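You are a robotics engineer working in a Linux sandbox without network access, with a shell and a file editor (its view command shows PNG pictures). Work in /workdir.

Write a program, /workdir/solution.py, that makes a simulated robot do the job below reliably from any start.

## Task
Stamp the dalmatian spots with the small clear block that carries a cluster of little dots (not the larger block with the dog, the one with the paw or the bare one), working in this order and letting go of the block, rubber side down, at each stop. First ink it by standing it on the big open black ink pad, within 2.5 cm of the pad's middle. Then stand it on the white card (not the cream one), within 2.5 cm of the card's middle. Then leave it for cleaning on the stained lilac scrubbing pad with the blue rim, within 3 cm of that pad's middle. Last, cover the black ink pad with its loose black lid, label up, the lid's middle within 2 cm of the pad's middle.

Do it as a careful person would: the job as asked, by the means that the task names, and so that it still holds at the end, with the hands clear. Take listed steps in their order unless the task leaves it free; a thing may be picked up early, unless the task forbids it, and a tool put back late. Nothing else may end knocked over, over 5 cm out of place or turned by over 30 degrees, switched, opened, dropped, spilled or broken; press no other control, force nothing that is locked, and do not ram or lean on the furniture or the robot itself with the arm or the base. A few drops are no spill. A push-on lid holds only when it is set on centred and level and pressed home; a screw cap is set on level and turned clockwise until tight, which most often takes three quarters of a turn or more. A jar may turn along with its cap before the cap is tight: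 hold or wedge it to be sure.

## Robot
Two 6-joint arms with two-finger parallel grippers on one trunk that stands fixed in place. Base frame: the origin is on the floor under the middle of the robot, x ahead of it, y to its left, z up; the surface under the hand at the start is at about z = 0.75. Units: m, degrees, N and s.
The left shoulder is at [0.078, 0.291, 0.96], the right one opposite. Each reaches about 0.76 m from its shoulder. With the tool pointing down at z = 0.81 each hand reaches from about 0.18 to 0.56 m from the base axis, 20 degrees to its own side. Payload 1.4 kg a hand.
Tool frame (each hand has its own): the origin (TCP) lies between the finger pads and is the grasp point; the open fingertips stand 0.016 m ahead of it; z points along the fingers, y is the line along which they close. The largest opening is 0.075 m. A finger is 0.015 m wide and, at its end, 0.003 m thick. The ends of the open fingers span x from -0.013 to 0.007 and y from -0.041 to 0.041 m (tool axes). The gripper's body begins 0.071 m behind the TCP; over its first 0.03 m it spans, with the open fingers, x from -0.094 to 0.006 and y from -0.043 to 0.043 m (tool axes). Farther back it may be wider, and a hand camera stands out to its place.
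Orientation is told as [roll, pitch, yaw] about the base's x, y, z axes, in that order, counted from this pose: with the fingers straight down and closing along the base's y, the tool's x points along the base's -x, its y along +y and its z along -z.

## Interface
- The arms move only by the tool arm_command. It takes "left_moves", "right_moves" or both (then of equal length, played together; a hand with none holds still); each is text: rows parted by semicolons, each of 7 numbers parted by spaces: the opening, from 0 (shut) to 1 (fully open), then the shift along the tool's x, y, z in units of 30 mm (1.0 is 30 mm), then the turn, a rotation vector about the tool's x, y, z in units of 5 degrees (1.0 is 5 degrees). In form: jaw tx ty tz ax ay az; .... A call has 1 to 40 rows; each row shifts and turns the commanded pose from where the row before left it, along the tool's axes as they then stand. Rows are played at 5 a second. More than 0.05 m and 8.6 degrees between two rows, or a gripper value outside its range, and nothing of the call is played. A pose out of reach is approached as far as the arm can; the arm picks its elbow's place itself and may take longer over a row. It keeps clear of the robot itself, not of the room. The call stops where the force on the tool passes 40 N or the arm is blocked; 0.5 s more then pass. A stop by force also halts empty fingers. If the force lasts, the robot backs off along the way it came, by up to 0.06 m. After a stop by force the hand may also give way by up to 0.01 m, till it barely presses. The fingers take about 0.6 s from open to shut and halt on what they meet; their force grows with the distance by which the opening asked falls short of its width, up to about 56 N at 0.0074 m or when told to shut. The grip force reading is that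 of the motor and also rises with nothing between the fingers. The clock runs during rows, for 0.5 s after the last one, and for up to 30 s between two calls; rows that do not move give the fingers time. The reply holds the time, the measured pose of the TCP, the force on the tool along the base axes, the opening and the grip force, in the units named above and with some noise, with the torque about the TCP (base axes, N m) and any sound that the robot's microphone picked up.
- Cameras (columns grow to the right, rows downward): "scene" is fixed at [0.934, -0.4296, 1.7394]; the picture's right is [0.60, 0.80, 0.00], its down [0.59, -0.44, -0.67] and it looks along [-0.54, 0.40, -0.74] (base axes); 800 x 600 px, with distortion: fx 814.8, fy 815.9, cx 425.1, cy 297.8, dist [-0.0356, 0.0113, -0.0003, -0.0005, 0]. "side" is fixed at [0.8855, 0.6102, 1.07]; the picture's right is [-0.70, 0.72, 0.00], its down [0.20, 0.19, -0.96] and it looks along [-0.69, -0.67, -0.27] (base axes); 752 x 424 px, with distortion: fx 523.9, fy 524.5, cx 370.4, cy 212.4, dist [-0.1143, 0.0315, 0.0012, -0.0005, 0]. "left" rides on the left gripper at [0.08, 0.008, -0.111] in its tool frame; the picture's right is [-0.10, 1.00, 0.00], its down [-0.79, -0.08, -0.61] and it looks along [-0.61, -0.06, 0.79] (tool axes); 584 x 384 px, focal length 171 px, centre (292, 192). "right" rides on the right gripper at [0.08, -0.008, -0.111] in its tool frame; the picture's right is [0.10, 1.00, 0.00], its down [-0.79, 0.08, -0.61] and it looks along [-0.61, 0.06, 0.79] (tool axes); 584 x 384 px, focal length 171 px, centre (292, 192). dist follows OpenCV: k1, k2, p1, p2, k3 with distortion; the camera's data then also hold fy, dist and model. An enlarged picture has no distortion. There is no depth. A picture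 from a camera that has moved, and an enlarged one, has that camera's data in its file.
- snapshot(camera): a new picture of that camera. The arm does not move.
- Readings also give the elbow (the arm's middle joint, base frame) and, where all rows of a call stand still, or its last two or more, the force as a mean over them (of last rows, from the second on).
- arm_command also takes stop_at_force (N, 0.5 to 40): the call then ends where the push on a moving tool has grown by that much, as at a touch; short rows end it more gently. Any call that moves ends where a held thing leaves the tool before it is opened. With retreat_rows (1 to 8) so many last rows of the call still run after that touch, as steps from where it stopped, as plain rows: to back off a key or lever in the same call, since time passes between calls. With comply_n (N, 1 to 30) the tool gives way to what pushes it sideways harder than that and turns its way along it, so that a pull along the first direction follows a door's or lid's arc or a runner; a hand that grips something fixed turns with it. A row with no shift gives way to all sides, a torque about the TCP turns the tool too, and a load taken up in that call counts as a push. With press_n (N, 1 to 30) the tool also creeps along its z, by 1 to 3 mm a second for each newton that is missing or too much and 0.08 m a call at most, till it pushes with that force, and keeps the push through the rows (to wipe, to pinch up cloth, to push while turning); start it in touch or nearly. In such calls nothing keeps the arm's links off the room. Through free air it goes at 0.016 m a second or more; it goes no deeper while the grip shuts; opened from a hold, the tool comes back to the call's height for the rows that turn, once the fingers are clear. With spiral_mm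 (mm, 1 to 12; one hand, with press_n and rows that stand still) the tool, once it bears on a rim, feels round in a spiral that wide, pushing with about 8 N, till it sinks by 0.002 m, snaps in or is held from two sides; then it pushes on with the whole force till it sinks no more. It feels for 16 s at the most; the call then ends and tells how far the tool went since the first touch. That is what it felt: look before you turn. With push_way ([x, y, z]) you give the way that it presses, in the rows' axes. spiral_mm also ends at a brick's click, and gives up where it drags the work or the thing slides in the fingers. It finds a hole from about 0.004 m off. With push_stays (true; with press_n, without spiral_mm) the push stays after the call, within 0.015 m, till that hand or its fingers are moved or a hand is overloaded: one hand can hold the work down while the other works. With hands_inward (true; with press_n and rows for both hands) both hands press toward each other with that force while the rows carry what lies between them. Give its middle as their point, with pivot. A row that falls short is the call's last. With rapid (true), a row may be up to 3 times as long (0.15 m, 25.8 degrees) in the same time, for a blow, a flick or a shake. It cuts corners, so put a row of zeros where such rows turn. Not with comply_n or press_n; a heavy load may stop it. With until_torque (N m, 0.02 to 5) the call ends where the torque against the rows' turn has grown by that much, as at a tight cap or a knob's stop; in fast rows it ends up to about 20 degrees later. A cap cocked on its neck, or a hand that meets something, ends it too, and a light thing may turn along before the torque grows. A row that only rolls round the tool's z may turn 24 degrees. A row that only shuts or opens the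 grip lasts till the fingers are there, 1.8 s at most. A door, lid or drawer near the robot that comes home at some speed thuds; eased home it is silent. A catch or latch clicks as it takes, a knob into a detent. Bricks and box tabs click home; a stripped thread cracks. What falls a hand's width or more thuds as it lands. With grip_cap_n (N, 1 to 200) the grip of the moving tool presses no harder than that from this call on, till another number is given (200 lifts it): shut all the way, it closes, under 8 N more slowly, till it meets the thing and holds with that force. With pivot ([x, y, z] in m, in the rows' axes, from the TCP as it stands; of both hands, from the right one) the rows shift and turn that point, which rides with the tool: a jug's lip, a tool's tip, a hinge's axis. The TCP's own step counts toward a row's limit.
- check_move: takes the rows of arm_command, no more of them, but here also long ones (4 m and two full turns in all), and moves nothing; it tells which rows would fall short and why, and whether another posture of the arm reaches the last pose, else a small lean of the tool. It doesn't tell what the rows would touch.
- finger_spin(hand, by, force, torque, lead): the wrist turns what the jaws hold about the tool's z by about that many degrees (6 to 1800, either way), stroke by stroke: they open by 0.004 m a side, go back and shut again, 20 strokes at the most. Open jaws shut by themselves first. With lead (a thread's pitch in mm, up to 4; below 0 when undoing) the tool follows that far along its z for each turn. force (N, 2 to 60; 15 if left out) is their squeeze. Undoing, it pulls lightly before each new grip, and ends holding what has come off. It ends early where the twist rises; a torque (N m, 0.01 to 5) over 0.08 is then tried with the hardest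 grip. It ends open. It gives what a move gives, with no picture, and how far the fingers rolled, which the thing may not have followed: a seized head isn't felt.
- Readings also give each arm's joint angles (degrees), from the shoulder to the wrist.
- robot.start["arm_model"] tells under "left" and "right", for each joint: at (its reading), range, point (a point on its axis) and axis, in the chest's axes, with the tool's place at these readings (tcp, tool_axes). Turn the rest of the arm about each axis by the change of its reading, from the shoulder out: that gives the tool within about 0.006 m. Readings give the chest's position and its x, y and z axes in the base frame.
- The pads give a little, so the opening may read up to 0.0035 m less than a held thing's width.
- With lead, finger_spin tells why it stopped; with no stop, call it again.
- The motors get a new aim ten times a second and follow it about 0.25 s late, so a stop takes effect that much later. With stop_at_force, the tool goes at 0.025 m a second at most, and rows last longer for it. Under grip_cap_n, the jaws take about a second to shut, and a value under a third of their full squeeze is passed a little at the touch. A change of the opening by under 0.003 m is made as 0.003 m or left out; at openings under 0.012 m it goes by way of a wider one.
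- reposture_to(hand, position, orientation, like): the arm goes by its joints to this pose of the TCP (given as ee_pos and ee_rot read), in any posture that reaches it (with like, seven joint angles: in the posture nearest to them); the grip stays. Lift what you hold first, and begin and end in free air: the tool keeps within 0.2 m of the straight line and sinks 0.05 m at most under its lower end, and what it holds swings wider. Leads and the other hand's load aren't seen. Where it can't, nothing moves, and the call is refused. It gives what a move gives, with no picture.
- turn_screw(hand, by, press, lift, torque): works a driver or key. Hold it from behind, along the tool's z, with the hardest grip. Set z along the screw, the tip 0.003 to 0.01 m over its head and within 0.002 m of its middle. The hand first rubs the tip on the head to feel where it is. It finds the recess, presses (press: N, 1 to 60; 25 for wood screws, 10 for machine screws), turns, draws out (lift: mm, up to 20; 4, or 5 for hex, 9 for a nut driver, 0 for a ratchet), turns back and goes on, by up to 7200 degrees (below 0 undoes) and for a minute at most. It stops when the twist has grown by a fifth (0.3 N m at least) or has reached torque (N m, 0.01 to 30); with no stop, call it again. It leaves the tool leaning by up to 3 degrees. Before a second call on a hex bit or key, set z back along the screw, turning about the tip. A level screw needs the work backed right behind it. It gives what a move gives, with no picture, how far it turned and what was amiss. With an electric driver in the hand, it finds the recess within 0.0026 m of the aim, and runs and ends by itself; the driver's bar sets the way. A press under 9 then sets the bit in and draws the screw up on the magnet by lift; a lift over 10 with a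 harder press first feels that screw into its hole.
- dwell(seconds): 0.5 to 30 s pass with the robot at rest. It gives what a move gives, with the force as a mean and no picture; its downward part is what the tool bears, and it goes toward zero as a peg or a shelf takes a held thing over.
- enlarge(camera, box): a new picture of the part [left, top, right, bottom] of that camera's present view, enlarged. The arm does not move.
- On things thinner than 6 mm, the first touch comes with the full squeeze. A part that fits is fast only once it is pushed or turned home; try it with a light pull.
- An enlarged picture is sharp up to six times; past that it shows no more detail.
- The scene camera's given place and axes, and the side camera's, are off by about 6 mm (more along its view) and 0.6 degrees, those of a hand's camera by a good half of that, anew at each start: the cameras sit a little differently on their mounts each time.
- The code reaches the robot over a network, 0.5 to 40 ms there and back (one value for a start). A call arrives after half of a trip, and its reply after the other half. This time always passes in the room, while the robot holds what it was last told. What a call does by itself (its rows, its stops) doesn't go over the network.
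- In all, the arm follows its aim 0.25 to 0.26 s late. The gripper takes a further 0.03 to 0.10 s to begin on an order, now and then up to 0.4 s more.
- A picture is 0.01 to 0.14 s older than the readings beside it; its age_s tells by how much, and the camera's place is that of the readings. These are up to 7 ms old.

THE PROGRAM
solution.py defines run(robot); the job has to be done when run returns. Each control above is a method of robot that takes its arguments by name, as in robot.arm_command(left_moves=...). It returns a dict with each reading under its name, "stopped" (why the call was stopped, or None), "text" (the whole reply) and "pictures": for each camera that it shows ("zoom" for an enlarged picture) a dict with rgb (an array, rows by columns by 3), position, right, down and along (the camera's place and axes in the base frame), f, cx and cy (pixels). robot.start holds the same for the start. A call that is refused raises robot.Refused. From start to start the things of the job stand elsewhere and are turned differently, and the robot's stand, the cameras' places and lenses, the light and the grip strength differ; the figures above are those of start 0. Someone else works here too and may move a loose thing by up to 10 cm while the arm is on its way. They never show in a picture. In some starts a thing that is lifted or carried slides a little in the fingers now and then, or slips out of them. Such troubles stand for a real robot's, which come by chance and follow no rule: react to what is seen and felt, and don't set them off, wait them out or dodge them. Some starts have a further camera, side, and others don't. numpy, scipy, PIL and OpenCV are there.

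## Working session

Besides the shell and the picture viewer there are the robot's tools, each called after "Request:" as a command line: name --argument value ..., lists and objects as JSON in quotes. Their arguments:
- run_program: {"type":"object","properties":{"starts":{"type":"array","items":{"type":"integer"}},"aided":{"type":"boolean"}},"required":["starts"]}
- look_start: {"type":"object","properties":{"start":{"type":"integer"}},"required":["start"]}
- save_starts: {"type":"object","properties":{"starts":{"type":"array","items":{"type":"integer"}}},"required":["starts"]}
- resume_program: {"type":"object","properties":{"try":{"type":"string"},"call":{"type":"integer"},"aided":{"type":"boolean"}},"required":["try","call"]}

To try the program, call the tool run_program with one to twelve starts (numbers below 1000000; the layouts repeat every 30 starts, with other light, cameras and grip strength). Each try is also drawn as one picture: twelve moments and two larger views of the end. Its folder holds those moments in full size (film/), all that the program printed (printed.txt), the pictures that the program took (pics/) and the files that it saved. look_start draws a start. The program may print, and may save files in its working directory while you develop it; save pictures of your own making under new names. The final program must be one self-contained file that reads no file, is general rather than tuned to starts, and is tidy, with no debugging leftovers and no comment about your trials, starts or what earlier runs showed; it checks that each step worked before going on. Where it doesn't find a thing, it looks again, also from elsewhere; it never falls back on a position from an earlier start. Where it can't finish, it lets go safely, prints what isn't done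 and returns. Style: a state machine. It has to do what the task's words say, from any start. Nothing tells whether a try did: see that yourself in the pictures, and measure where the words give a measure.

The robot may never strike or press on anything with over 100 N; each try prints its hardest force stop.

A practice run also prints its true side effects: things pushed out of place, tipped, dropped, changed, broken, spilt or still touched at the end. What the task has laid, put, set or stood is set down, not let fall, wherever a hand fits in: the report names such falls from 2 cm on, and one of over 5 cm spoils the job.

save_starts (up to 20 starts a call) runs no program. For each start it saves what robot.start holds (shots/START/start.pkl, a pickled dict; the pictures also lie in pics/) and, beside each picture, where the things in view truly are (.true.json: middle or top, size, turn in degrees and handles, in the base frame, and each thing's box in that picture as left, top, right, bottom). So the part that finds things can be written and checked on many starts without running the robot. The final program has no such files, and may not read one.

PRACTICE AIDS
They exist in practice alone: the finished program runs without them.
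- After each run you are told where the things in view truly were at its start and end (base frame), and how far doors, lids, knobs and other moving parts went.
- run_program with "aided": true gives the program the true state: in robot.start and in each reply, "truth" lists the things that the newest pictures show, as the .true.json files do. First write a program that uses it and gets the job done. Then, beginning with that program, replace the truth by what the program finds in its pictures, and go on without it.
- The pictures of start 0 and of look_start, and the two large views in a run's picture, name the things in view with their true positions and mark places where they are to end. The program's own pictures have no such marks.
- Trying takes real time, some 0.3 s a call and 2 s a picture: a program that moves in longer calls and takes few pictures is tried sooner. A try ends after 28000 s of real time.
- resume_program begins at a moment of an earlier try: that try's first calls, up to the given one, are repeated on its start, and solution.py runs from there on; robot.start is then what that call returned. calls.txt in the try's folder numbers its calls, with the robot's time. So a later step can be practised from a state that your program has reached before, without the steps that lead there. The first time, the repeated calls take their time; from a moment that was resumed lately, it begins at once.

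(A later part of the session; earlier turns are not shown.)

```bash
cd /workdir; cat src/a_geom.py; cat dev/stress.py; cat dev/wrap.py
```

```text
"""Stamp with the small dotted block (ink pad, white card, scrubbing pad), then cover the ink pad.

World keeps one Kalman filter over the things' places and the errors of cameras and arms,
Eyes feeds it from pictures, Planner picks hands and grips, and Job is the state machine.
Units are metres and radians. A station is a pose of a hand: [x, y, z, yaw, tilt], where the
fingers close level and lean by tilt toward the direction yaw.
"""
from collections import Counter, namedtuple

import cv2
import numpy as np
from scipy import ndimage
from scipy.spatial.transform import Rotation

# ---------------------------------------------------------------- the robot

TABLE = 0.75
DESK = ((0.17, 0.76), (-0.48, 0.48))
SIDES = ("left", "right")
ARM_BASE = {"left": np.array([0.06, 0.3, 0.96]), "right": np.array([0.06, -0.3, 0.96])}
SHOULDER, UPPER_ARM, FOREARM, WRIST = 0.02, 0.264, 0.2523, 0.074
WRIST_TO_TCP = np.array([0.044, 0.0, 0.1663])
JOINT_LOW = np.radians([-140, -88, 0, -74, -70, -118])
JOINT_HIGH = np.radians([140, 118, 161, 101, 70, 118])
PLATE_FRONT, PLATE_TOP, COLUMN_RADIUS = 0.18, 0.865, 0.092
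FULL_GAP = 0.075
CAMERA_PLACE = np.array([0.08, 0.0, -0.111])
UP = np.array([0.0, 0.0, 1.0])

# The edge of the fully open +y finger as the hand's camera sees it: inner root, tip, outer root.
FINGER_EDGE = 1e-3 * np.array([
    (-34.1, 37.5, -27.5), (-20.1, 37.5, -4.5), (-6.3, 37.5, 12.5), (4.7, 38.1, 16.4),
    (4.7, 41.2, 16.4), (7.8, 42.7, -6.5), (7.8, 44.1, -14.8), (7.8, 51.6, -32.5)])
FINGER_BASE = 1e-3 * np.array([
    (8, 65, -46), (8, 65, -60), (8, 65, -76), (8, 37.5, -76),
    (-94, 65, -58), (-94, 65, -76), (-94, 37.5, -58), (-60, 37.5, -50)])
PALM = 1e-3 * np.array([(x, y, z) for x in (-94, 8) for y in (-45, 45) for z in (-71, -101)])
CAMERA_BOX = CAMERA_PLACE + 1e-3 * np.array(
    [(x, y, z) for x in (-14, 16) for y in (-22, 22) for z in (-18, 12)])
# The palm in the hand's own picture, as slopes of the lines of sight (right, down).
PALM_IN_VIEW = np.array([(-0.85, 0.29), (0.85, 0.29), (0.6, 0.8), (0.45, 1.2), (-0.45, 1.2), (-0.6, 0.8)])


def turn(vector):
    return Rotation.from_rotvec(vector).as_matrix()


def turn_between(first, second):
    """Rotation vector, in the axes of the first, that leads to the second."""
    return Rotation.from_matrix(np.swapaxes(first, -1, -2) @ second).as_rotvec()


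def wrap(angle, period=2 * np.pi):
    return (angle + period / 2) % period - period / 2


def dot(a, b):
    return np.sum(a * b, axis=-1)


def heading(angle):
    return np.stack([np.cos(angle), np.sin(angle), np.zeros_like(angle)], axis=-1)


def bearing(side, place):
    return np.arctan2(place[..., 1] - ARM_BASE[side][1], place[..., 0] - ARM_BASE[side][0])


def tool_axes(stations):
    ahead, tilt = heading(stations[..., 3]), stations[..., 4, None]
    x = -ahead * np.cos(tilt) - UP * np.sin(tilt)
    z = ahead * np.sin(tilt) - UP * np.cos(tilt)
    return np.stack([x, np.cross(z, x), z], axis=-1)


def station_of(place, axes):
    return np.r_[place, np.arctan2(-axes[0, 1], axes[1, 1]), np.arcsin(-axes[2, 0])]


def joints_for(side, place, axes):
    """Joint angles for a pose of the tool, and how much farther the arm could stretch."""
    wrist = place - axes @ WRIST_TO_TCP
    swing = bearing(side, wrist)
    out, across = heading(swing), heading(swing + np.pi / 2)
    x, z = axes[..., 0], axes[..., 2]
    pitch = np.arctan2(dot(z, out), z[..., 2]) % (2 * np.pi)
    ahead = dot(wrist - ARM_BASE[side], out) - SHOULDER - WRIST * np.sin(pitch)
    above = wrist[..., 2] - ARM_BASE[side][2] - WRIST * np.cos(pitch)
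    span = np.hypot(ahead, above)
    bend = np.arccos(np.clip((span**2 - UPPER_ARM**2 - FOREARM**2) / (2 * UPPER_ARM * FOREARM), -1, 1))
    lift = np.arctan2(ahead, above) - np.arctan2(FOREARM * np.sin(bend), UPPER_ARM + FOREARM * np.cos(bend))
    unrolled = out * np.cos(pitch)[..., None] - UP * np.sin(pitch)[..., None]
    roll = np.arctan2(dot(np.cross(unrolled, x), z), dot(unrolled, x))
    joints = np.stack([swing, lift, bend, pitch - lift - bend, np.arcsin(dot(z, across)), roll], axis=-1)
    return joints, UPPER_ARM + FOREARM - span


def links_at(side, joints):
    """The arm's joints from the shoulder to the TCP as points, and the tool's axes."""
    out, across = heading(joints[..., 0]), heading(joints[..., 0] + np.pi / 2)
    pitches = np.cumsum(joints[..., 1:4], axis=-1)
    points = [ARM_BASE[side] + SHOULDER * out]
    for k, length in enumerate((UPPER_ARM, FOREARM, WRIST)):
        along = out * np.sin(pitches[..., k, None]) + UP * np.cos(pitches[..., k, None])
        points.append(points[-1] + length * along)
    lean, roll = joints[..., 4, None], joints[..., 5, None]
    z = along * np.cos(lean) + across * np.sin(lean)
    unrolled = np.cross(across, along)
    x = unrolled * np.cos(roll) + np.cross(z, unrolled) * np.sin(roll)
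    axes = np.stack([x, np.cross(z, x), z], axis=-1)
    return points + [points[-1] + axes @ WRIST_TO_TCP], axes


def droop(joints):
    """How far shoulder and wrist give under the arm's own weight, beyond their readings."""
    levers = np.sin(np.cumsum(joints[..., 1:4], axis=-1)) * [UPPER_ARM, FOREARM, WRIST + 0.04]
    give = np.zeros_like(joints)
    give[..., 1] = 0.03 * levers.sum(axis=-1)
    give[..., 3] = 0.1 * levers[..., 2]
    return give


def finger_points(gap):
    """Corner points of the two fingers, in the tool's axes."""
    finger = np.vstack([FINGER_EDGE, FINGER_BASE]) - [0, (FULL_GAP - gap) / 2, 0]
    return finger, finger * [1, -1, 1]


def tip_depth(tilt):
    """How far the fingertips reach below the TCP."""
    return np.max([x * np.sin(tilt) + z * np.cos(tilt) for x, _, z in FINGER_EDGE[2:4]], axis=0)


# ---------------------------------------------------------------- the things

def rounded_box(length, width, radius, height, bulge=0.0):
    """A level ring of points round a box with round corners and bulging long sides."""
    a, b = length / 2, width / 2
    arc = np.linspace(0, np.pi / 2, 5)
    quarter = np.vstack([np.c_[a - radius + radius * np.cos(arc), b - radius + radius * np.sin(arc)],
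                         [((a - radius) * k / 3, b) for k in (2, 1)]])
    quarter[:, 1] *= 1 - bulge / b * (quarter[:, 0] / a) ** 2
    half = np.vstack([quarter, [(0, b)], quarter[::-1] * [-1, 1]])
    ring = np.vstack([half, -half])
    return np.c_[ring, np.full(len(ring), height)]


class Shape:
    """A flat thing: an upright rim, and perhaps a smaller raised top."""

    def __init__(self, length, width, radius, rim, bulge=0.0, raised=None):
        self.half = np.array([length, width]) / 2
        self.rim = rim
        self.height = raised[3] if raised else rim
        self.foot = rounded_box(length, width, radius, 0.0, bulge)
        self.points = np.vstack([self.foot, self.foot + rim * UP] + ([rounded_box(*raised)] if raised else []))

    def distance(self, pose, places):
        """Level distance from the outline to places; below zero inside."""
        offset = places[..., :2] - pose[:2]
        c, s = np.cos(pose[2]), np.sin(pose[2])
        beyond = np.abs(offset @ np.array([[c, -s], [s, c]])) - self.half
        return np.linalg.norm(np.maximum(beyond, 0), axis=-1) + np.minimum(beyond.max(axis=-1), 0)


SHAPES = {
    "pad": Shape(0.0993, 0.0677, 0.0123, 0.0056, 0.0022, raised=(0.0733, 0.044, 0.0036, 0.0148)),
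    "lid": Shape(0.096, 0.066, 0.0117, 0.0097, 0.0021),
    "scrub": Shape(0.1267, 0.1032, 0.0124, 0.0086, raised=(0.107, 0.077, 0.006, 0.0138)),
    "card": Shape(0.1083, 0.0845, 0.0002, 0.0003),
    "block": Shape(0.042, 0.048, 0.002, 0.02),
}
OUTLINED = ("pad", "lid", "scrub", "card")
LID_SEAT, LID_ASKEW = 0.0056, 0.01
# How far outside another thing the block's middle is when it begins to tip, and when it is off it.
LEANING = (0.008, 0.025)
LABEL_MIDDLE, LABEL_HALF = np.array([0.0, -0.015]), np.array([0.039, 0.0095])
ACRYLIC_INDEX = 1.49
# The stamp's dots as seen from above, rubber side down: x, y, radius.
DOTS = 1e-3 * np.array([
    (1.7, 17.9, 1.77), (4.3, -1.3, 1.58), (9.2, -2.2, 1.43), (14.3, -3.4, 1.35), (0.7, -4.8, 2.18),
    (6.2, -5.8, 2.1), (11.5, -6.2, 1.92), (-4.0, -6.3, 1.39), (-7.2, -9.3, 1.97), (2.9, -9.0, 1.31),
    (-1.6, -9.7, 1.72), (10.6, -11.0, 1.67), (6.2, -11.4, 1.56), (1.6, -13.5, 2.06), (-4.4, -13.9, 2.26),
    (-9.4, -13.7, 1.59), (5.8, -15.0, 1.18), (-1.0, -17.4, 1.33), (-6.8, -17.8, 1.59)])


def placed(points, pose, level):
    """Points of a thing in the base frame, for its pose [x, y, yaw] on a surface at that level."""
    c, s = np.cos(pose[2]), np.sin(pose[2])
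    return points @ np.array([[c, s, 0], [-s, c, 0], [0, 0, 1]]) + [pose[0], pose[1], level]


# ---------------------------------------------------------------- what is known

Fit = namedtuple("Fit", "state used spread surprise")


class World:
    """A Kalman filter over the things' poses and the errors of the fixed cameras and of the arms."""

    CAMERA_ERROR = np.array([0.006] * 3 + [0.009] * 3)
    # An arm's error: joint offsets, shift of its base, and a rest that changes with the posture.
    ARM_MEAN = np.r_[0, -0.02, 0.008, 0, 0, 0, 0, 0, -0.004, np.zeros(6)]
    POSTURE_ERROR = np.array([0.0017] * 3 + [0.008] * 3)
    ARM_ERROR = np.r_[0.01, 0.009, 0.009, 0.04, 0.03, 0.04, 0.01, 0.005, 0.004, POSTURE_ERROR]
    ANYWHERE = np.array([0.2, 0.2, 2.0])

    def __init__(self):
        parts = [(name, np.zeros(6), self.CAMERA_ERROR) for name in ("scene", "side")]
        parts += [(side, self.ARM_MEAN, self.ARM_ERROR) for side in SIDES]
        parts += [(name, np.zeros(3), self.ANYWHERE) for name in SHAPES]
        ends = np.cumsum([len(mean) for _, mean, _ in parts])
        self.slot = {name: np.arange(end - len(mean), end) for (name, mean, _), end in zip(parts, ends)}
        self.state = np.concatenate([mean for _, mean, _ in parts])
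        self.cov = np.diag(np.concatenate([error for _, _, error in parts]) ** 2)
        self.known = set()
        self.ever_seen = set()

    def pose(self, name):
        return self.state[self.slot[name]]

    def apart(self, first, second):
        return np.linalg.norm(self.pose(first)[:2] - self.pose(second)[:2])

    def level(self, name, pose=None):
        """Height of the thing's foot; one that reaches over another's edge leans, part way up."""
        pose = self.pose(name) if pose is None else pose
        if name == "lid" and "pad" in self.ever_seen and SHAPES["pad"].distance(self.pose("pad"), pose) < 0:
            seated = np.linalg.norm((pose - self.pose("pad"))[:2]) < 0.008
            return TABLE + (LID_SEAT if seated else LID_ASKEW)
        if name == "block":
            under = [SHAPES[other].height * np.interp(SHAPES[other].distance(self.pose(other), pose), LEANING, (1, 0))
                     for other in self.ever_seen - {name}]
            return TABLE + max(under, default=0.0)
        return TABLE

    def touching(self, name):
        """The known things that this one lies on or against."""
        foot = placed(np.vstack([SHAPES[name].foot, np.zeros(3)]), self.pose(name), TABLE)
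        return [other for other in self.known - {name} if SHAPES[other].distance(self.pose(other), foot).min() < 0.002]

    def turned_alike(self, name, pose):
        """The pose, or its half turn if that is nearer to how the thing was turned."""
        before = self.pose(name)[2]
        return np.r_[pose[:2], before + wrap(pose[2] - before, np.pi)]

    def seen(self, name):
        self.known.add(name)
        self.ever_seen.add(name)

    def lose(self, name, pose):
        self.known.discard(name)
        self.put(name, pose, self.ANYWHERE)

    def loosen(self, name):
        """Allow for a thing having been nudged."""
        self.cov[self.slot[name], self.slot[name]] += np.square([0.003, 0.003, 0.03])

    def put(self, name, pose, error):
        """Forget where the thing was and take it to be at this pose."""
        slot = self.slot[name]
        self.state[slot] = pose
        self.cov[slot, :] = self.cov[:, slot] = 0
        self.cov[slot, slot] = np.square(error)

    def arm_moved(self, side, amount):
        slot = self.slot[side][9:]
        keep = np.exp(-amount)
        self.state[slot] *= keep
        self.cov[slot, :] *= keep
        self.cov[:, slot] *= keep
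        self.cov[slot, slot] += (1 - keep**2) * self.POSTURE_ERROR**2

    def true_tool(self, side, joints, state=None):
        """Where the tool really is at these joint readings."""
        error = (self.state if state is None else state)[self.slot[side]]
        points, axes = links_at(side, joints + droop(joints) + error[:6])
        return points[-1] + error[6:9] + error[9:12], turn(error[12:]) @ axes

    def readings_for(self, side, stations):
        """The joint readings at which the tool really is at these stations, and the reach to spare."""
        error = self.state[self.slot[side]]
        places = stations[..., :3] - error[6:9] - error[9:12]
        joints, spare = joints_for(side, places, turn(-error[12:]) @ tool_axes(stations))
        joints = joints - error[:6]
        return joints - droop(joints), spare

    def fit(self, misses, names, start, outlier=np.inf, weight=1.0):
        """Gauss-Newton steps on misses(state), in units of their noise, against what is known."""
        used = np.concatenate([self.slot[name] for name in names])
        prior = np.linalg.inv(self.cov[np.ix_(used, used)])
        state = start.copy()
        nudges = 1e-5 * np.eye(len(state))[used]
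        for _ in range(2):
            miss = misses(state)
            slopes = np.stack([(misses(state + nudge) - miss) / 1e-5 for nudge in nudges], axis=1)
            weighted = slopes.T * (weight / (1 + (miss / outlier) ** 2))
            spread = np.linalg.inv(prior + weighted @ slopes)
            change = spread @ weighted @ (slopes @ (state - self.state)[used] - miss)
            state[used] = self.state[used] + change
        return Fit(state, used, spread, change @ prior @ change)

    def accept(self, fit):
        before = self.cov[np.ix_(fit.used, fit.used)]
        gain = np.linalg.solve(before, self.cov[fit.used]).T
        self.state = self.state + gain @ (fit.state - self.state)[fit.used]
        self.cov = self.cov - gain @ (before - fit.spread) @ gain.T
        self.cov = (self.cov + self.cov.T) / 2


# ======== dev only: set a thing down at an awkward place once, then forget where it is
def stress(job,P):
    import os,re
    K=int(re.search(r'start(\d+)',os.getcwd())[1])
    CASES={30:{0:(.0,.047),3:(.0,.018)},32:{0:(.062,.0),3:(.022,.0)},33:{0:(.01,-.03),2:(0,.063),3:(.01,-.045)},34:{0:(-.02,.04),1:(.05,0),3:(-.06,.01)},
           35:{0:(0,-.052),3:(.014,.014)},36:{2:(.07,.02),3:(0,.06)}}[K]
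    used=set();sd=Job.set_down
    def set_down(self):
        if self.index not in CASES or self.index in used or not self.way.goal: return sd(self)
        used.add(self.index);w=self.world;g=self.way.goal;arm=self.arm
        d=placed(np.r_[CASES[self.index],0],(0,0,w.pose(g)[2]),0)
        st=self.goal_station()+np.r_[d[:2]-self.way.offset,0.003+(0.0092 if self.index==3 else 0),0,0]
        arm.settle(raised(st,.012),.003,.003,3);arm.settle(st,.003,.002,2)
        th=arm.load.name;pose=arm.load.pose_at(arm.station())[0]
        arm.relax();arm.set_gap(GRIPS[th].open_gap);self.rise(arm,st[2]+.02);arm.set_gap(0)
        P('STRESS',self.index)
        return self.recover
    Job.set_down=set_down

# ======== dev logging only
import pickle as _pk, copy as _cp
np.set_printoptions(precision=4, suppress=True, linewidth=200)
_NM={'pad':'black ink pad','lid':'black ink pad lid','scrub':'stamp scrubbing pad','card':'white card scrap','block':'small acrylic block'}
class _Rob:
    def __init__(s,r):
        s._r=r;s.start=r.start;s.Refused=r.Refused;s.n=0;s.T={};s.last=r.start;s.note(r.start)
    def note(s,rep):
        for t in rep.get('truth') or []: s.T[t['name']]=t
    def __getattr__(s,k):
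        f=getattr(s._r,k)
        def g(**kw):
            s.n+=1;rep=f(**kw);s.note(rep)
            if 'left_ee_pos' in rep: s.last=rep
            return rep
        return g
def _tp(t):
    if 'own_corners' in t:
        C=np.array(t['own_corners']);d=(C[1]-C[0])+(C[2]-C[3]);return np.r_[C.mean(0)[:2],np.arctan2(d[1],d[0])]
    return np.r_[t['centre'][:2],np.radians(t['yaw'])]
_run=run
def run(robot):
    rob=_Rob(robot);LOG=open('dev.txt','w');views=[]
    def P(*a): print(f"[{rob.n:3d} {rob.last['t']:5.1f}]",*a,file=LOG,flush=True)
    job=Job(rob);w=job.world
    def errs():
        o=[]
        for k,n in _NM.items():
            if n in rob.T and k in w.known:
                e=w.pose(k)-_tp(rob.T[n]);o.append(f"{k} {e[0]*1e3:.1f} {e[1]*1e3:.1f} {np.degrees(wrap(e[2],np.pi)):.1f}")
            elif k in w.known: o.append(f"{k}@{w.pose(k)[0]:.3f},{w.pose(k)[1]:.3f},{np.degrees(w.pose(k)[2]):.0f}")
        return ' | '.join(o)
    def hook(cls,name,after):
        f=getattr(cls,name)
        f=getattr(f,'_f',f)
        def g(self,*a,**k):
            try: r=f(self,*a,**k)
            except Exception as e:
                if cls is Job: P('STATE',name,'RAISED',repr(e)[:150])
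                raise
            after(self,r,*a,**k);return r
        g._f=f;g.__name__=name;setattr(cls,name,g)
    for st in 'survey search plan sight approach grasp press carry aim_anew set_down drag verify recover review give_up'.split():
        def after(self,r,st=st):
            P('STATE',st,'->',getattr(r,'__name__',r),errs())
            if st in('plan','aim_anew') and r and r.__name__ in('approach','carry','sight'):
                t=self.way;P('   PLAN',self.index,type(t).__name__,t.side,'tilt',round(np.degrees(t.tilt)),'pick',self.pick_station(),t[3:])
            if st in('set_down','grasp','drag','recover','review','carry','search','give_up') and rob.T: P('   TRUTH',*[f"{k} {np.round(rob.T[n]['centre'],3).tolist()} {rob.T[n].get('yaw')} {rob.T[n].get('tilt')}" for k,n in _NM.items() if n in rob.T and 'centre' in rob.T[n]])
        hook(Job,st,after)
    def mv(tag):
        def f(self,r,station,*a,**k):
            e=self.station()-station
            P('  ',tag,self.side,station[:3],np.degrees(station[3:]).round(0),'err',(e[:3]*1e3).round(1),np.degrees(wrap(e[3:])).round(1),'lag',np.degrees(self.lag()).round(2),'F',rob.last[self.side+'_force'],'gap',self.gap)
        return f
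    hook(Arm,'move',mv('move'));hook(Arm,'correct',mv('corr'))
    hook(Arm,'press',lambda self,r,*a,**k:P('   press',self.side,self.station()[:3],'lag',np.degrees(self.lag()).round(2),'F',rob.last[self.side+'_force']))
    hook(Arm,'set_gap',lambda self,r,*a,**k:P('   gap',self.side,self.gap,rob.last[self.side+'_finger_force'],self.station()[:3],'F',rob.last[self.side+'_force']))
    hook(Load,'__init__',lambda self,r,*a:P('   load',self.name,(self.offset*1e3).round(1),round(np.degrees(wrap(self.yaw,np.pi/2)),1)))
    init=getattr(View.__init__,'_f',View.__init__);seen={}
    def vinit(self,name,picture,world,arms):
        key=id(picture)
        if key not in seen: seen[key]=(picture,cv2.imencode('.png',np.asarray(picture['rgb']))[1])
        views.append(dict(n=rob.n,name=name,pic={k:v for k,v in picture.items() if k!='rgb'},png=seen[key][1],world=_cp.deepcopy(world.__dict__),truth=dict(rob.T),step=job.index,
            arms={h:{k:(_cp.deepcopy(v.__dict__) if k=='load' and v else _cp.deepcopy(v)) for k,v in a.__dict__.items() if k not in('robot','world','arms')} for h,a in arms.items()}))
        init(self,name,picture,world,arms);self.k=len(views)-1
    vinit._f=init;View.__init__=vinit
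    hook(Eyes,'outlines',lambda self,r,view,wanted=None:P('   view',view.k,view.name,wanted,r,errs()))
    def pf(self,r,c,s,h=None):
        views[self.view.k].update(dots=(np.array(c),s),thing=self.name,held=h)
        if r or self.pattern is PATTERNS[self.name][-1]: P('   patt',self.view.k,self.view.name,self.name,'held' if h else '',r,[id(p) for p in PATTERNS[self.name]].index(id(self.pattern)),round(getattr(self,'lk',0),2),errs() if r else '')
    hook(PatternFinder,'find',pf)
    hook(PatternFinder,'likeness',lambda self,r,*a:setattr(self,'lk',r))
    if 'stress' in globals(): stress(job,P)
    try: job.run()
    finally:
        P('END',errs());P('mounts',{h:a.mount for h,a in job.arms.items()});P('arms',{h:w.state[w.slot[h]] for h in SIDES})
        _pk.dump(views,open('views.pkl','wb'))
```

```bash
cd /workdir; cat src/c_arm.py; for s in 30 32 34; do echo == $s; grep -E "STRESS|PLAN|TRUTH" runs/015_start$s/dev.txt | tail -22 | cut -c1-260; done
```

```text
# ---------------------------------------------------------------- moving

class Interrupted(Exception):
    """A move ended early: the hand met something or lost what it held."""


class Load:
    """A thing in a hand, and how it lies against the hand's station."""

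    def __init__(self, name, pose, level, station):
        self.name = name
        self.offset = placed(np.r_[pose[:2] - station[:2], 0], (0, 0, -station[3]), level - station[2])
        self.yaw = pose[2] - station[3]

    def pose_at(self, station):
        x, y, level = placed(self.offset, station[[0, 1, 3]], station[2])
        return np.r_[x, y, station[3] + self.yaw], level

    def station_for(self, place, level, yaw, tilt):
        """The station that brings the thing to this place with its sides square to the yaw."""
        yaw = yaw - wrap(self.yaw, np.pi / 2)
        return np.r_[np.r_[place, level] - placed(self.offset, (0, 0, yaw), 0), yaw, tilt]


class Arm:
    """One arm: moves its tool to true stations and corrects for the joints' friction."""

    ROW_SHIFT, ROW_TURN, MOST_ROWS = 0.03, np.radians(5), 40
    # How far the command has to lead each joint before friction lets it go.
    STICKING = np.radians([0.15, 0.65, 0.45, 0.4, 0.25, 0.25])
    STIFFNESS = np.array([80, 80, 80, 40, 10, 10])

    def __init__(self, robot, side, world, arms):
        self.robot, self.side, self.world, self.arms = robot, side, world, arms
        self.mount = np.zeros(6)
        self.load = None
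        self.jaw = 1.0
        self.halt(robot.start)

    def halt(self, reply):
        """At the start and after a stop of either arm, the commanded pose is the measured one."""
        self.read(reply)
        self.aim = self.place, self.axes

    def read(self, reply):
        self.place = np.array(reply[self.side + "_ee_pos"], float)
        upright = Rotation.from_euler("xyz", reply[self.side + "_ee_rot"], degrees=True).as_matrix()
        self.axes = upright @ np.diag([-1.0, 1.0, -1.0])
        self.joints = joints_for(self.side, self.place, self.axes)[0]
        self.gap = reply[self.side + "_opening"]

    def to_tool(self, picture):
        """Place and axes of this hand's camera in the tool's frame."""
        return self.axes.T @ (picture["position"] - self.place), self.axes.T @ picture_axes(picture)

    def station(self):
        return station_of(*self.world.true_tool(self.side, self.joints))

    def body_room(self, stations, gap):
        """How far the hand stays from the robot's base plate and from the arm's own column."""
        axes = tool_axes(stations)
        hand = np.vstack([*finger_points(gap), PALM, CAMERA_BOX])
        points = stations[..., None, :3] + hand @ np.swapaxes(axes, -1, -2)
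        plate = np.maximum(points[..., 0] - PLATE_FRONT, points[..., 2] - PLATE_TOP).min(axis=-1)
        camera = stations[..., :3] + axes @ CAMERA_PLACE - ARM_BASE[self.side]
        return np.minimum(plate, np.linalg.norm(camera[..., :2], axis=-1) - COLUMN_RADIUS)

    def path(self, start, end):
        """Joint angles for an arc round the arm's base, bent where needed to stay in reach and clear."""
        def polar(station):
            angle = bearing(self.side, station)
            radius = np.linalg.norm((station[:3] - ARM_BASE[self.side])[:2])
            return np.r_[radius, angle, station[2], wrap(station[3] - angle), station[4]]

        share = np.linspace(0, 1, 61)
        radius, angle, z, yaw, tilt = (polar(start) + share[:, None] * (polar(end) - polar(start))).T
        step = 0.002 * np.minimum(1, 10 * np.minimum(share, 1 - share))
        for _ in range(30):
            stations = np.c_[(ARM_BASE[self.side] + radius[:, None] * heading(angle))[:, :2], z, yaw + angle, tilt]
            joints, spare = self.world.readings_for(self.side, stations)
            too_far = spare < 0.002
            too_near = self.body_room(stations, self.jaw * FULL_GAP) < 0.002
            if not np.any(too_far | too_near):
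                break
            radius = radius + step * (1.0 * too_near - too_far)
        return joints

    def lag(self):
        return joints_for(self.side, *self.aim)[0] - self.joints

    def play(self, poses, **options):
        """Lead the commanded pose through these poses, a row each."""
        for first in range(0, len(poses), self.MOST_ROWS):
            steps = [self.aim, *poses[first:first + self.MOST_ROWS]]
            rows = [(self.jaw, *(axes.T @ (to_place - place) / self.ROW_SHIFT), *turn_between(axes, to_axes) / self.ROW_TURN)
                    for (place, axes), (to_place, to_axes) in zip(steps, steps[1:])]
            text = "; ".join(" ".join(f"{value:.5f}" for value in row) for row in rows)
            place, axes = self.place, self.axes
            reply = self.robot.arm_command(**{self.side + "_moves": text}, **options)
            self.read(reply)
            self.world.arm_moved(self.side, np.linalg.norm(self.place - place) / 0.25
                                 + np.linalg.norm(turn_between(axes, self.axes)) / 1.5)
            self.aim = steps[-1]
            if reply["stopped"]:
                for arm in self.arms.values():
                    arm.halt(reply)
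                raise Interrupted(reply["stopped"])

    def follow(self, path, pace):
        """Command these joint angles one after the other, in even rows no longer than pace."""
        path = np.vstack([self.joints + self.lag(), path])
        points, frames = links_at(self.side, path)
        effort = np.r_[0, np.cumsum(np.maximum(
            np.linalg.norm(np.diff(points[-1], axis=0), axis=1) / pace,
            np.linalg.norm(turn_between(frames[:-1], frames[1:]), axis=1) / np.radians(6)))]
        count = int(effort[-1]) + 1
        marks = np.r_[np.arange(count) + 0.5, count, count] * effort[-1] / count
        points, frames = links_at(self.side, np.stack([np.interp(marks, effort, joint) for joint in path.T], axis=1))
        self.play(list(zip(points[-1], frames)))

    def lead_through(self, path, pace):
        """Bring the joints along this path, each one's command ahead by what it sticks."""
        pull = np.clip(np.gradient(path, axis=0) * len(path) / np.radians(0.5), -1, 1)
        self.follow(path + pull * self.STICKING + (1 - np.abs(pull)) * self.lag(), pace)

    def move(self, station, pace=0.02):
        path = self.path(self.station(), station)
        self.lead_through(path + (self.joints - path[0]) * np.linspace(1, 0, len(path))[:, None], pace)

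    def correct(self, station):
        """Lead the command on by what the joints fall short of the station."""
        short, lag = self.world.readings_for(self.side, station)[0] - self.joints, self.lag()
        reverses = (short * lag < 0) & (np.abs(short) > np.radians(0.12))
        most = np.maximum(3 * self.STICKING, np.abs(lag))
        lag = np.where(reverses, 0.5 * np.sign(short) * self.STICKING, lag) + 0.85 * short
        self.follow(self.joints + np.clip(lag, -most, most), 0.012)

    def settle(self, station, level, upright, tries=6):
        """Go to the station and correct till the tool is that near, level and upright; gives what is left."""
        self.move(station, 0.012)
        for _ in range(tries):
            short = station[:3] - self.station()[:3]
            if np.linalg.norm(short[:2]) < level and abs(short[2]) < upright:
                break
            self.correct(station)
        return station[:3] - self.station()[:3]

    def pressing_lead(self, force):
        """How far the command has to lead each joint for the tool to press straight down."""
        heights = links_at(self.side, self.joints + 1e-4 * np.eye(7, 6, -1))[0][-1][:, 2]
        return force * (heights[0] - heights[1:]) / 1e-4 / self.STIFFNESS

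    def press(self, force):
        self.follow(self.joints + self.pressing_lead(force), 0.008)

    def relax(self):
        """Stop pressing: command the pose that the tool has."""
        self.follow(self.joints, 0.012)

    def set_gap(self, gap, **options):
        self.jaw = float(np.clip(gap / FULL_GAP, 0, 1))
        self.play([self.aim] * 5, **options)
== 30
[ 57  62.6]    PLAN 0 Transfer right tilt 10 pick [ 0.43   -0.0305  0.7788  0.6458  0.1745] ('pad', array([0., 0.]), np.float64(1.7016960206944713))
[ 69  77.9]    TRUTH pad [0.393, -0.054, 0.757] -55.0 0 lid [0.25, -0.107, 0.755] -90.0 0 scrub [0.285, 0.239, 0.757] 89.0 0 card [0.583, 0.161, 0.75] None None block [0.435, -0.025, 0.763] 38.0 8
[ 72  80.9]    TRUTH pad [0.393, -0.055, 0.757] -55.0 0 lid [0.25, -0.107, 0.755] -90.0 0 scrub [0.285, 0.239, 0.757] 89.0 0 card [0.583, 0.161, 0.75] None None block [0.392, -0.056, 0.787] 44.0 8
[ 78  88.8]    TRUTH pad [0.393, -0.055, 0.757] -55.0 0 lid [0.25, -0.107, 0.755] -90.0 0 scrub [0.285, 0.239, 0.757] 89.0 0 card [0.583, 0.161, 0.75] None None block [0.389, -0.057, 0.777] 44.0 0
[ 81  88.8]    PLAN 1 Transfer left tilt 20 pick [ 0.3834 -0.0589  0.7868  5.4795  0.3491] ('card', array([0., 0.]), np.float64(1.3089969389957472))
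[ 92 106.5]    TRUTH pad [0.393, -0.054, 0.757] -55.0 0 lid [0.25, -0.107, 0.755] -90.0 0 scrub [0.285, 0.239, 0.757] 89.0 0 card [0.583, 0.161, 0.75] None None block [0.39, -0.057, 0.776] 44.0 0
[ 98 116.7]    TRUTH pad [0.393, -0.054, 0.757] -54.0 0 lid [0.25, -0.107, 0.755] -90.0 0 scrub [0.285, 0.239, 0.757] 89.0 0 card [0.583, 0.161, 0.75] None None block [0.584, 0.161, 0.796] 75.0 1
[104 125.1]    TRUTH pad [0.393, -0.054, 0.757] -54.0 0 lid [0.25, -0.107, 0.755] -90.0 0 scrub [0.285, 0.239, 0.757] 89.0 0 card [0.583, 0.161, 0.75] None None block [0.58, 0.163, 0.762] 75.0 0
[107 125.1]    PLAN 2 Transfer left tilt 20 pick [ 0.5747  0.1637  0.7723 -0.2629  0.3491] ('scrub', array([0., 0.]), np.float64(0.0))
[118 137.0]    TRUTH pad [0.393, -0.054, 0.757] -54.0 0 lid [0.25, -0.107, 0.755] -90.0 0 scrub [0.285, 0.239, 0.757] 89.0 0 card [0.583, 0.16, 0.75] None None block [0.58, 0.163, 0.762] 76.0 0
[124 147.8]    TRUTH pad [0.393, -0.054, 0.757] -54.0 0 lid [0.25, -0.107, 0.755] -90.0 0 scrub [0.285, 0.239, 0.757] 89.0 0 card [0.582, 0.161, 0.75] None None block [0.28, 0.239, 0.793] -1.0 1
[130 155.5]    TRUTH pad [0.393, -0.054, 0.757] -54.0 0 lid [0.25, -0.107, 0.755] -90.0 0 scrub [0.285, 0.239, 0.757] 89.0 0 card [0.582, 0.161, 0.75] None None block [0.282, 0.24, 0.776] -1.0 0
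[134 155.5]    PLAN 3 Drag right tilt 0 pick [ 0.2469 -0.1126  0.7689  1.3014  0.    ] (array([0., 0.]), array([0.03, 0.  ]))
[143 172.0]    TRUTH pad [0.393, -0.054, 0.757] -54.0 0 lid [0.272, -0.11, 0.755] -90.0 0 scrub [0.285, 0.239, 0.757] 89.0 0 card [0.582, 0.161, 0.75] None None block [0.282, 0.24, 0.776] -1.0 0
[143 172.0]    PLAN 3 Transfer right tilt 0 pick [ 0.27   -0.1156  0.7689  1.5651  0.    ] ('pad', array([0., 0.]), np.float64(3.141592653589793))
[155 188.4]    TRUTH pad [0.393, -0.054, 0.757] -54.0 0 lid [0.271, -0.11, 0.756] -90.0 0 scrub [0.285, 0.239, 0.757] 89.0 0 card [0.582, 0.161, 0.75] None None block [0.282, 0.24, 0.776] -1.0 0
[159 192.7]    TRUTH pad [0.393, -0.054, 0.757] -54.0 0 lid [0.393, -0.053, 0.789] -55.0 0 scrub [0.285, 0.239, 0.757] 89.0 0 card [0.582, 0.161, 0.75] None None block [0.282, 0.24, 0.776] -1.0 0
[165 205.7] STRESS 3
[169 212.0]    TRUTH pad [0.393, -0.054, 0.757] -55.0 0 lid [0.414, -0.038, 0.763] -54.0 14 scrub [0.285, 0.239, 0.757] 89.0 0 card [0.582, 0.161, 0.75] None None block [0.282, 0.24, 0.776] -1.0 0
[171 212.0]    TRUTH pad [0.393, -0.054, 0.757] -55.0 0 lid [0.414, -0.038, 0.763] -54.0 14 scrub [0.285, 0.239, 0.757] 89.0 0 card [0.582, 0.161, 0.75] None None block [0.282, 0.24, 0.776] -1.0 0
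[172 212.0]    PLAN 3 Drag right tilt 15 pick [ 0.4334 -0.0238  0.7696  0.6252  0.2618] (array([0.0188, 0.0149]), array([ 0.0739, -0.0306]))
[178 225.4]    TRUTH pad [0.393, -0.054, 0.757] -55.0 0 lid [0.414, -0.038, 0.763] -54.0 14 scrub [0.285, 0.239, 0.757] 89.0 0 card [0.582, 0.161, 0.75] None None block [0.282, 0.24, 0.776] -1.0 0
== 32
[ 89 108.2]    TRUTH pad [0.522, -0.019, 0.757] 110.0 0 lid [0.31, -0.191, 0.755] -90.0 0 scrub [0.422, 0.226, 0.757] -74.0 0 card [0.633, 0.061, 0.75] None None block [0.524, -0.017, 0.792] -54.0 17
[ 95 116.0]    TRUTH pad [0.523, -0.018, 0.757] 110.0 0 lid [0.31, -0.191, 0.755] -90.0 0 scrub [0.422, 0.226, 0.757] -74.0 0 card [0.633, 0.061, 0.75] None None block [0.525, -0.01, 0.777] -52.0 0
[ 98 116.0]    PLAN 1 Transfer left tilt 40 pick [ 0.5172 -0.0053  0.7854 -0.9438  0.6981] ('card', array([0., 0.]), np.float64(1.1780972450961724))
[115 139.1]    TRUTH pad [0.522, -0.019, 0.757] 110.0 0 lid [0.31, -0.191, 0.755] -90.0 0 scrub [0.422, 0.226, 0.757] -74.0 0 card [0.633, 0.061, 0.75] None None block [0.524, -0.01, 0.776] -52.0 0
[121 148.3]    TRUTH pad [0.523, -0.02, 0.757] 110.0 0 lid [0.31, -0.191, 0.755] -90.0 0 scrub [0.422, 0.226, 0.757] -74.0 0 card [0.633, 0.061, 0.75] None None block [0.63, 0.058, 0.794] -23.0 0
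[127 156.2]    TRUTH pad [0.523, -0.02, 0.757] 110.0 0 lid [0.31, -0.191, 0.755] -90.0 0 scrub [0.422, 0.226, 0.757] -74.0 0 card [0.634, 0.06, 0.75] None None block [0.633, 0.063, 0.762] -22.0 1
[130 156.2]    PLAN 2 Transfer left tilt 35 pick [ 0.6218  0.0658  0.7714 -0.3851  0.6109] ('scrub', array([0., 0.]), np.float64(1.0471975511965976))
[141 167.7]    TRUTH pad [0.523, -0.02, 0.757] 110.0 0 lid [0.31, -0.191, 0.755] -90.0 0 scrub [0.422, 0.226, 0.757] -74.0 0 card [0.635, 0.061, 0.75] None None block [0.633, 0.064, 0.762] -22.0 1
[147 178.5]    TRUTH pad [0.523, -0.02, 0.757] 110.0 0 lid [0.31, -0.191, 0.755] -90.0 0 scrub [0.422, 0.226, 0.757] -74.0 0 card [0.634, 0.061, 0.75] None None block [0.421, 0.225, 0.794] -14.0 1
[153 185.9]    TRUTH pad [0.523, -0.02, 0.757] 110.0 0 lid [0.31, -0.191, 0.755] -90.0 0 scrub [0.424, 0.226, 0.757] -73.0 0 card [0.634, 0.061, 0.75] None None block [0.423, 0.226, 0.776] -14.0 0
[156 185.9]    PLAN 3 Transfer left tilt 30 pick [ 0.3072 -0.1863  0.7691 -1.5677  0.5236] ('pad', array([0., 0.]), np.float64(0.0))
[168 203.6]    TRUTH pad [0.523, -0.02, 0.757] 110.0 0 lid [0.311, -0.191, 0.756] -90.0 0 scrub [0.424, 0.226, 0.757] -73.0 0 card [0.634, 0.061, 0.75] None None block [0.423, 0.226, 0.776] -14.0 0
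[171 209.2]    TRUTH pad [0.523, -0.02, 0.757] 110.0 0 lid [0.523, -0.019, 0.793] -69.0 1 scrub [0.424, 0.226, 0.757] -73.0 0 card [0.634, 0.061, 0.75] None None block [0.423, 0.226, 0.776] -14.0 0
[177 222.5] STRESS 3
[181 228.6]    TRUTH pad [0.523, -0.02, 0.757] 110.0 0 lid [0.53, -0.039, 0.765] -69.0 7 scrub [0.424, 0.226, 0.757] -73.0 0 card [0.634, 0.061, 0.75] None None block [0.423, 0.226, 0.776] -14.0 0
[185 228.6]    TRUTH pad [0.523, -0.02, 0.757] 110.0 0 lid [0.53, -0.039, 0.765] -69.0 7 scrub [0.424, 0.226, 0.757] -73.0 0 card [0.634, 0.061, 0.75] None None block [0.423, 0.226, 0.776] -14.0 0
[186 228.6]    PLAN 3 Drag right tilt -20 pick [ 0.5355 -0.0682  0.7664  2.2166 -0.3491] (array([ 0.011 , -0.0343]), array([ 0.0383, -0.0924]))
[201 252.2]    TRUTH pad [0.528, -0.018, 0.757] 111.0 0 lid [0.543, -0.053, 0.764] -68.0 9 scrub [0.424, 0.226, 0.757] -73.0 0 card [0.634, 0.061, 0.75] None None block [0.423, 0.226, 0.776] -14.0 0
[215 262.3]    TRUTH pad [0.528, -0.018, 0.757] 111.0 0 lid [0.543, -0.053, 0.764] -68.0 9 scrub [0.424, 0.226, 0.757] -73.0 0 card [0.634, 0.061, 0.75] None None block [0.423, 0.226, 0.776] -14.0 0
[216 262.3]    PLAN 3 Drag right tilt -20 pick [ 0.5609 -0.086   0.7664  4.7822 -0.3491] (array([ 0.0213, -0.0339]), array([-0.  , -0.08]))
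[225 283.0]    TRUTH pad [0.528, -0.017, 0.757] 111.0 0 lid [0.545, -0.063, 0.763] -68.0 9 scrub [0.424, 0.226, 0.757] -73.0 0 card [0.634, 0.061, 0.75] None None block [0.423, 0.226, 0.776] -14.0 0
[228 291.4]    TRUTH pad [0.528, -0.017, 0.757] 111.0 0 lid [0.545, -0.063, 0.763] -68.0 9 scrub [0.424, 0.226, 0.757] -73.0 0 card [0.634, 0.061, 0.75] None None block [0.423, 0.226, 0.776] -14.0 0
== 34
[237 282.8]    PLAN 3 Drag right tilt 0 pick [ 0.4097 -0.0469  0.7689 -0.9089  0.    ] (array([-0.008 ,  0.0392]), array([-0.0172,  0.0416]))
[254 296.8]    TRUTH pad [0.429, -0.151, 0.757] 113.0 0 lid [0.419, -0.081, 0.764] -64.0 9 scrub [0.405, 0.189, 0.757] -176.0 0 card [0.633, 0.09, 0.75] None None block [0.404, 0.191, 0.776] 162.0 0
[255 296.8]    PLAN 3 Drag right tilt 10 pick [ 0.4197 -0.0486  0.7695  1.3032  0.1745] (array([-0.0033,  0.0338]), array([-0.0318,  0.0318]))
[264 315.0]    TRUTH pad [0.429, -0.15, 0.757] 113.0 0 lid [0.416, -0.079, 0.764] -65.0 9 scrub [0.405, 0.189, 0.757] -176.0 0 card [0.633, 0.09, 0.75] None None block [0.404, 0.191, 0.776] 162.0 0
[265 315.0]    PLAN 3 Drag right tilt 10 pick [ 0.4193 -0.0472  0.7695  1.5506  0.1745] (array([-0.0035,  0.0338]), array([-0.0318,  0.0318]))
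[274 328.1]    TRUTH pad [0.429, -0.15, 0.757] 113.0 0 lid [0.414, -0.075, 0.764] -66.0 9 scrub [0.405, 0.189, 0.757] -176.0 0 card [0.633, 0.09, 0.75] None None block [0.404, 0.191, 0.776] 162.0 0
[275 328.1]    PLAN 3 Drag right tilt 10 pick [ 0.4144 -0.0432  0.7695  1.5143  0.1745] (array([-0.0047,  0.0337]), array([-0.0318,  0.0318]))
[284 340.7]    TRUTH pad [0.429, -0.15, 0.757] 114.0 0 lid [0.411, -0.072, 0.763] -67.0 9 scrub [0.405, 0.189, 0.757] -176.0 0 card [0.633, 0.09, 0.75] None None block [0.404, 0.191, 0.776] 162.0 0
[285 340.7]    PLAN 3 Drag left tilt 10 pick [ 0.4078 -0.0271  0.7695 -0.8542  0.1745] (array([-0.0064,  0.0395]), array([-0.0115,  0.0277]))
[293 350.1]    PLAN 3 Drag right tilt 0 pick [ 0.3935 -0.0307  0.7689  1.85    0.    ] (array([-0.0117,  0.0383]), array([-0.0212,  0.0212]))
[304 369.3]    TRUTH pad [0.429, -0.15, 0.757] 114.0 0 lid [0.41, -0.069, 0.763] -67.0 9 scrub [0.405, 0.189, 0.757] -176.0 0 card [0.633, 0.09, 0.75] None None block [0.404, 0.191, 0.776] 162.0 0
[305 369.3]    PLAN 3 Drag left tilt 10 pick [ 0.4027 -0.0238  0.7695 -0.8856  0.1745] (array([-0.0077,  0.0392]), array([-0.0212,  0.0212]))
[316 379.9]    TRUTH pad [0.429, -0.15, 0.757] 114.0 0 lid [0.41, -0.069, 0.763] -67.0 9 scrub [0.405, 0.189, 0.757] -176.0 0 card [0.633, 0.09, 0.75] None None block [0.404, 0.191, 0.776] 162.0 0
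[317 379.9]    PLAN 3 Drag left tilt 10 pick [ 0.3993 -0.0232  0.7695 -0.8819  0.1745] (array([-0.0087,  0.039 ]), array([-0.0212,  0.0212]))
[330 394.2]    TRUTH pad [0.429, -0.15, 0.757] 114.0 0 lid [0.409, -0.068, 0.763] -67.0 9 scrub [0.405, 0.189, 0.757] -176.0 0 card [0.633, 0.09, 0.75] None None block [0.404, 0.191, 0.776] 162.0 0
[331 394.2]    PLAN 3 Drag left tilt 10 pick [ 0.3993 -0.022   0.7695 -0.8607  0.1745] (array([-0.0085,  0.0391]), array([-0.0212,  0.0212]))
[344 406.5]    TRUTH pad [0.429, -0.151, 0.757] 114.0 0 lid [0.408, -0.067, 0.763] -66.0 9 scrub [0.405, 0.189, 0.757] -176.0 0 card [0.633, 0.09, 0.75] None None block [0.404, 0.191, 0.776] 162.0 0
[345 406.5]    PLAN 3 Drag left tilt 10 pick [ 0.3983 -0.0208  0.7695 -0.8606  0.1745] (array([-0.0087,  0.0391]), array([-0.0277,  0.0115]))
[358 418.5]    TRUTH pad [0.429, -0.151, 0.757] 114.0 0 lid [0.407, -0.067, 0.763] -67.0 9 scrub [0.405, 0.189, 0.757] -176.0 0 card [0.633, 0.09, 0.75] None None block [0.404, 0.191, 0.776] 162.0 0
[359 418.5]    PLAN 3 Drag left tilt 10 pick [ 0.3955 -0.021   0.7695 -0.8888  0.1745] (array([-0.0094,  0.0389]), array([-0.0277,  0.0115]))
[372 430.8]    TRUTH pad [0.429, -0.151, 0.757] 114.0 0 lid [0.406, -0.067, 0.763] -67.0 9 scrub [0.405, 0.189, 0.757] -176.0 0 card [0.633, 0.09, 0.75] None None block [0.404, 0.191, 0.776] 162.0 0
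[374 435.5]    TRUTH pad [0.429, -0.151, 0.757] 114.0 0 lid [0.406, -0.067, 0.763] -67.0 9 scrub [0.405, 0.189, 0.757] -176.0 0 card [0.633, 0.09, 0.75] None None block [0.404, 0.191, 0.776] 162.0 0
```

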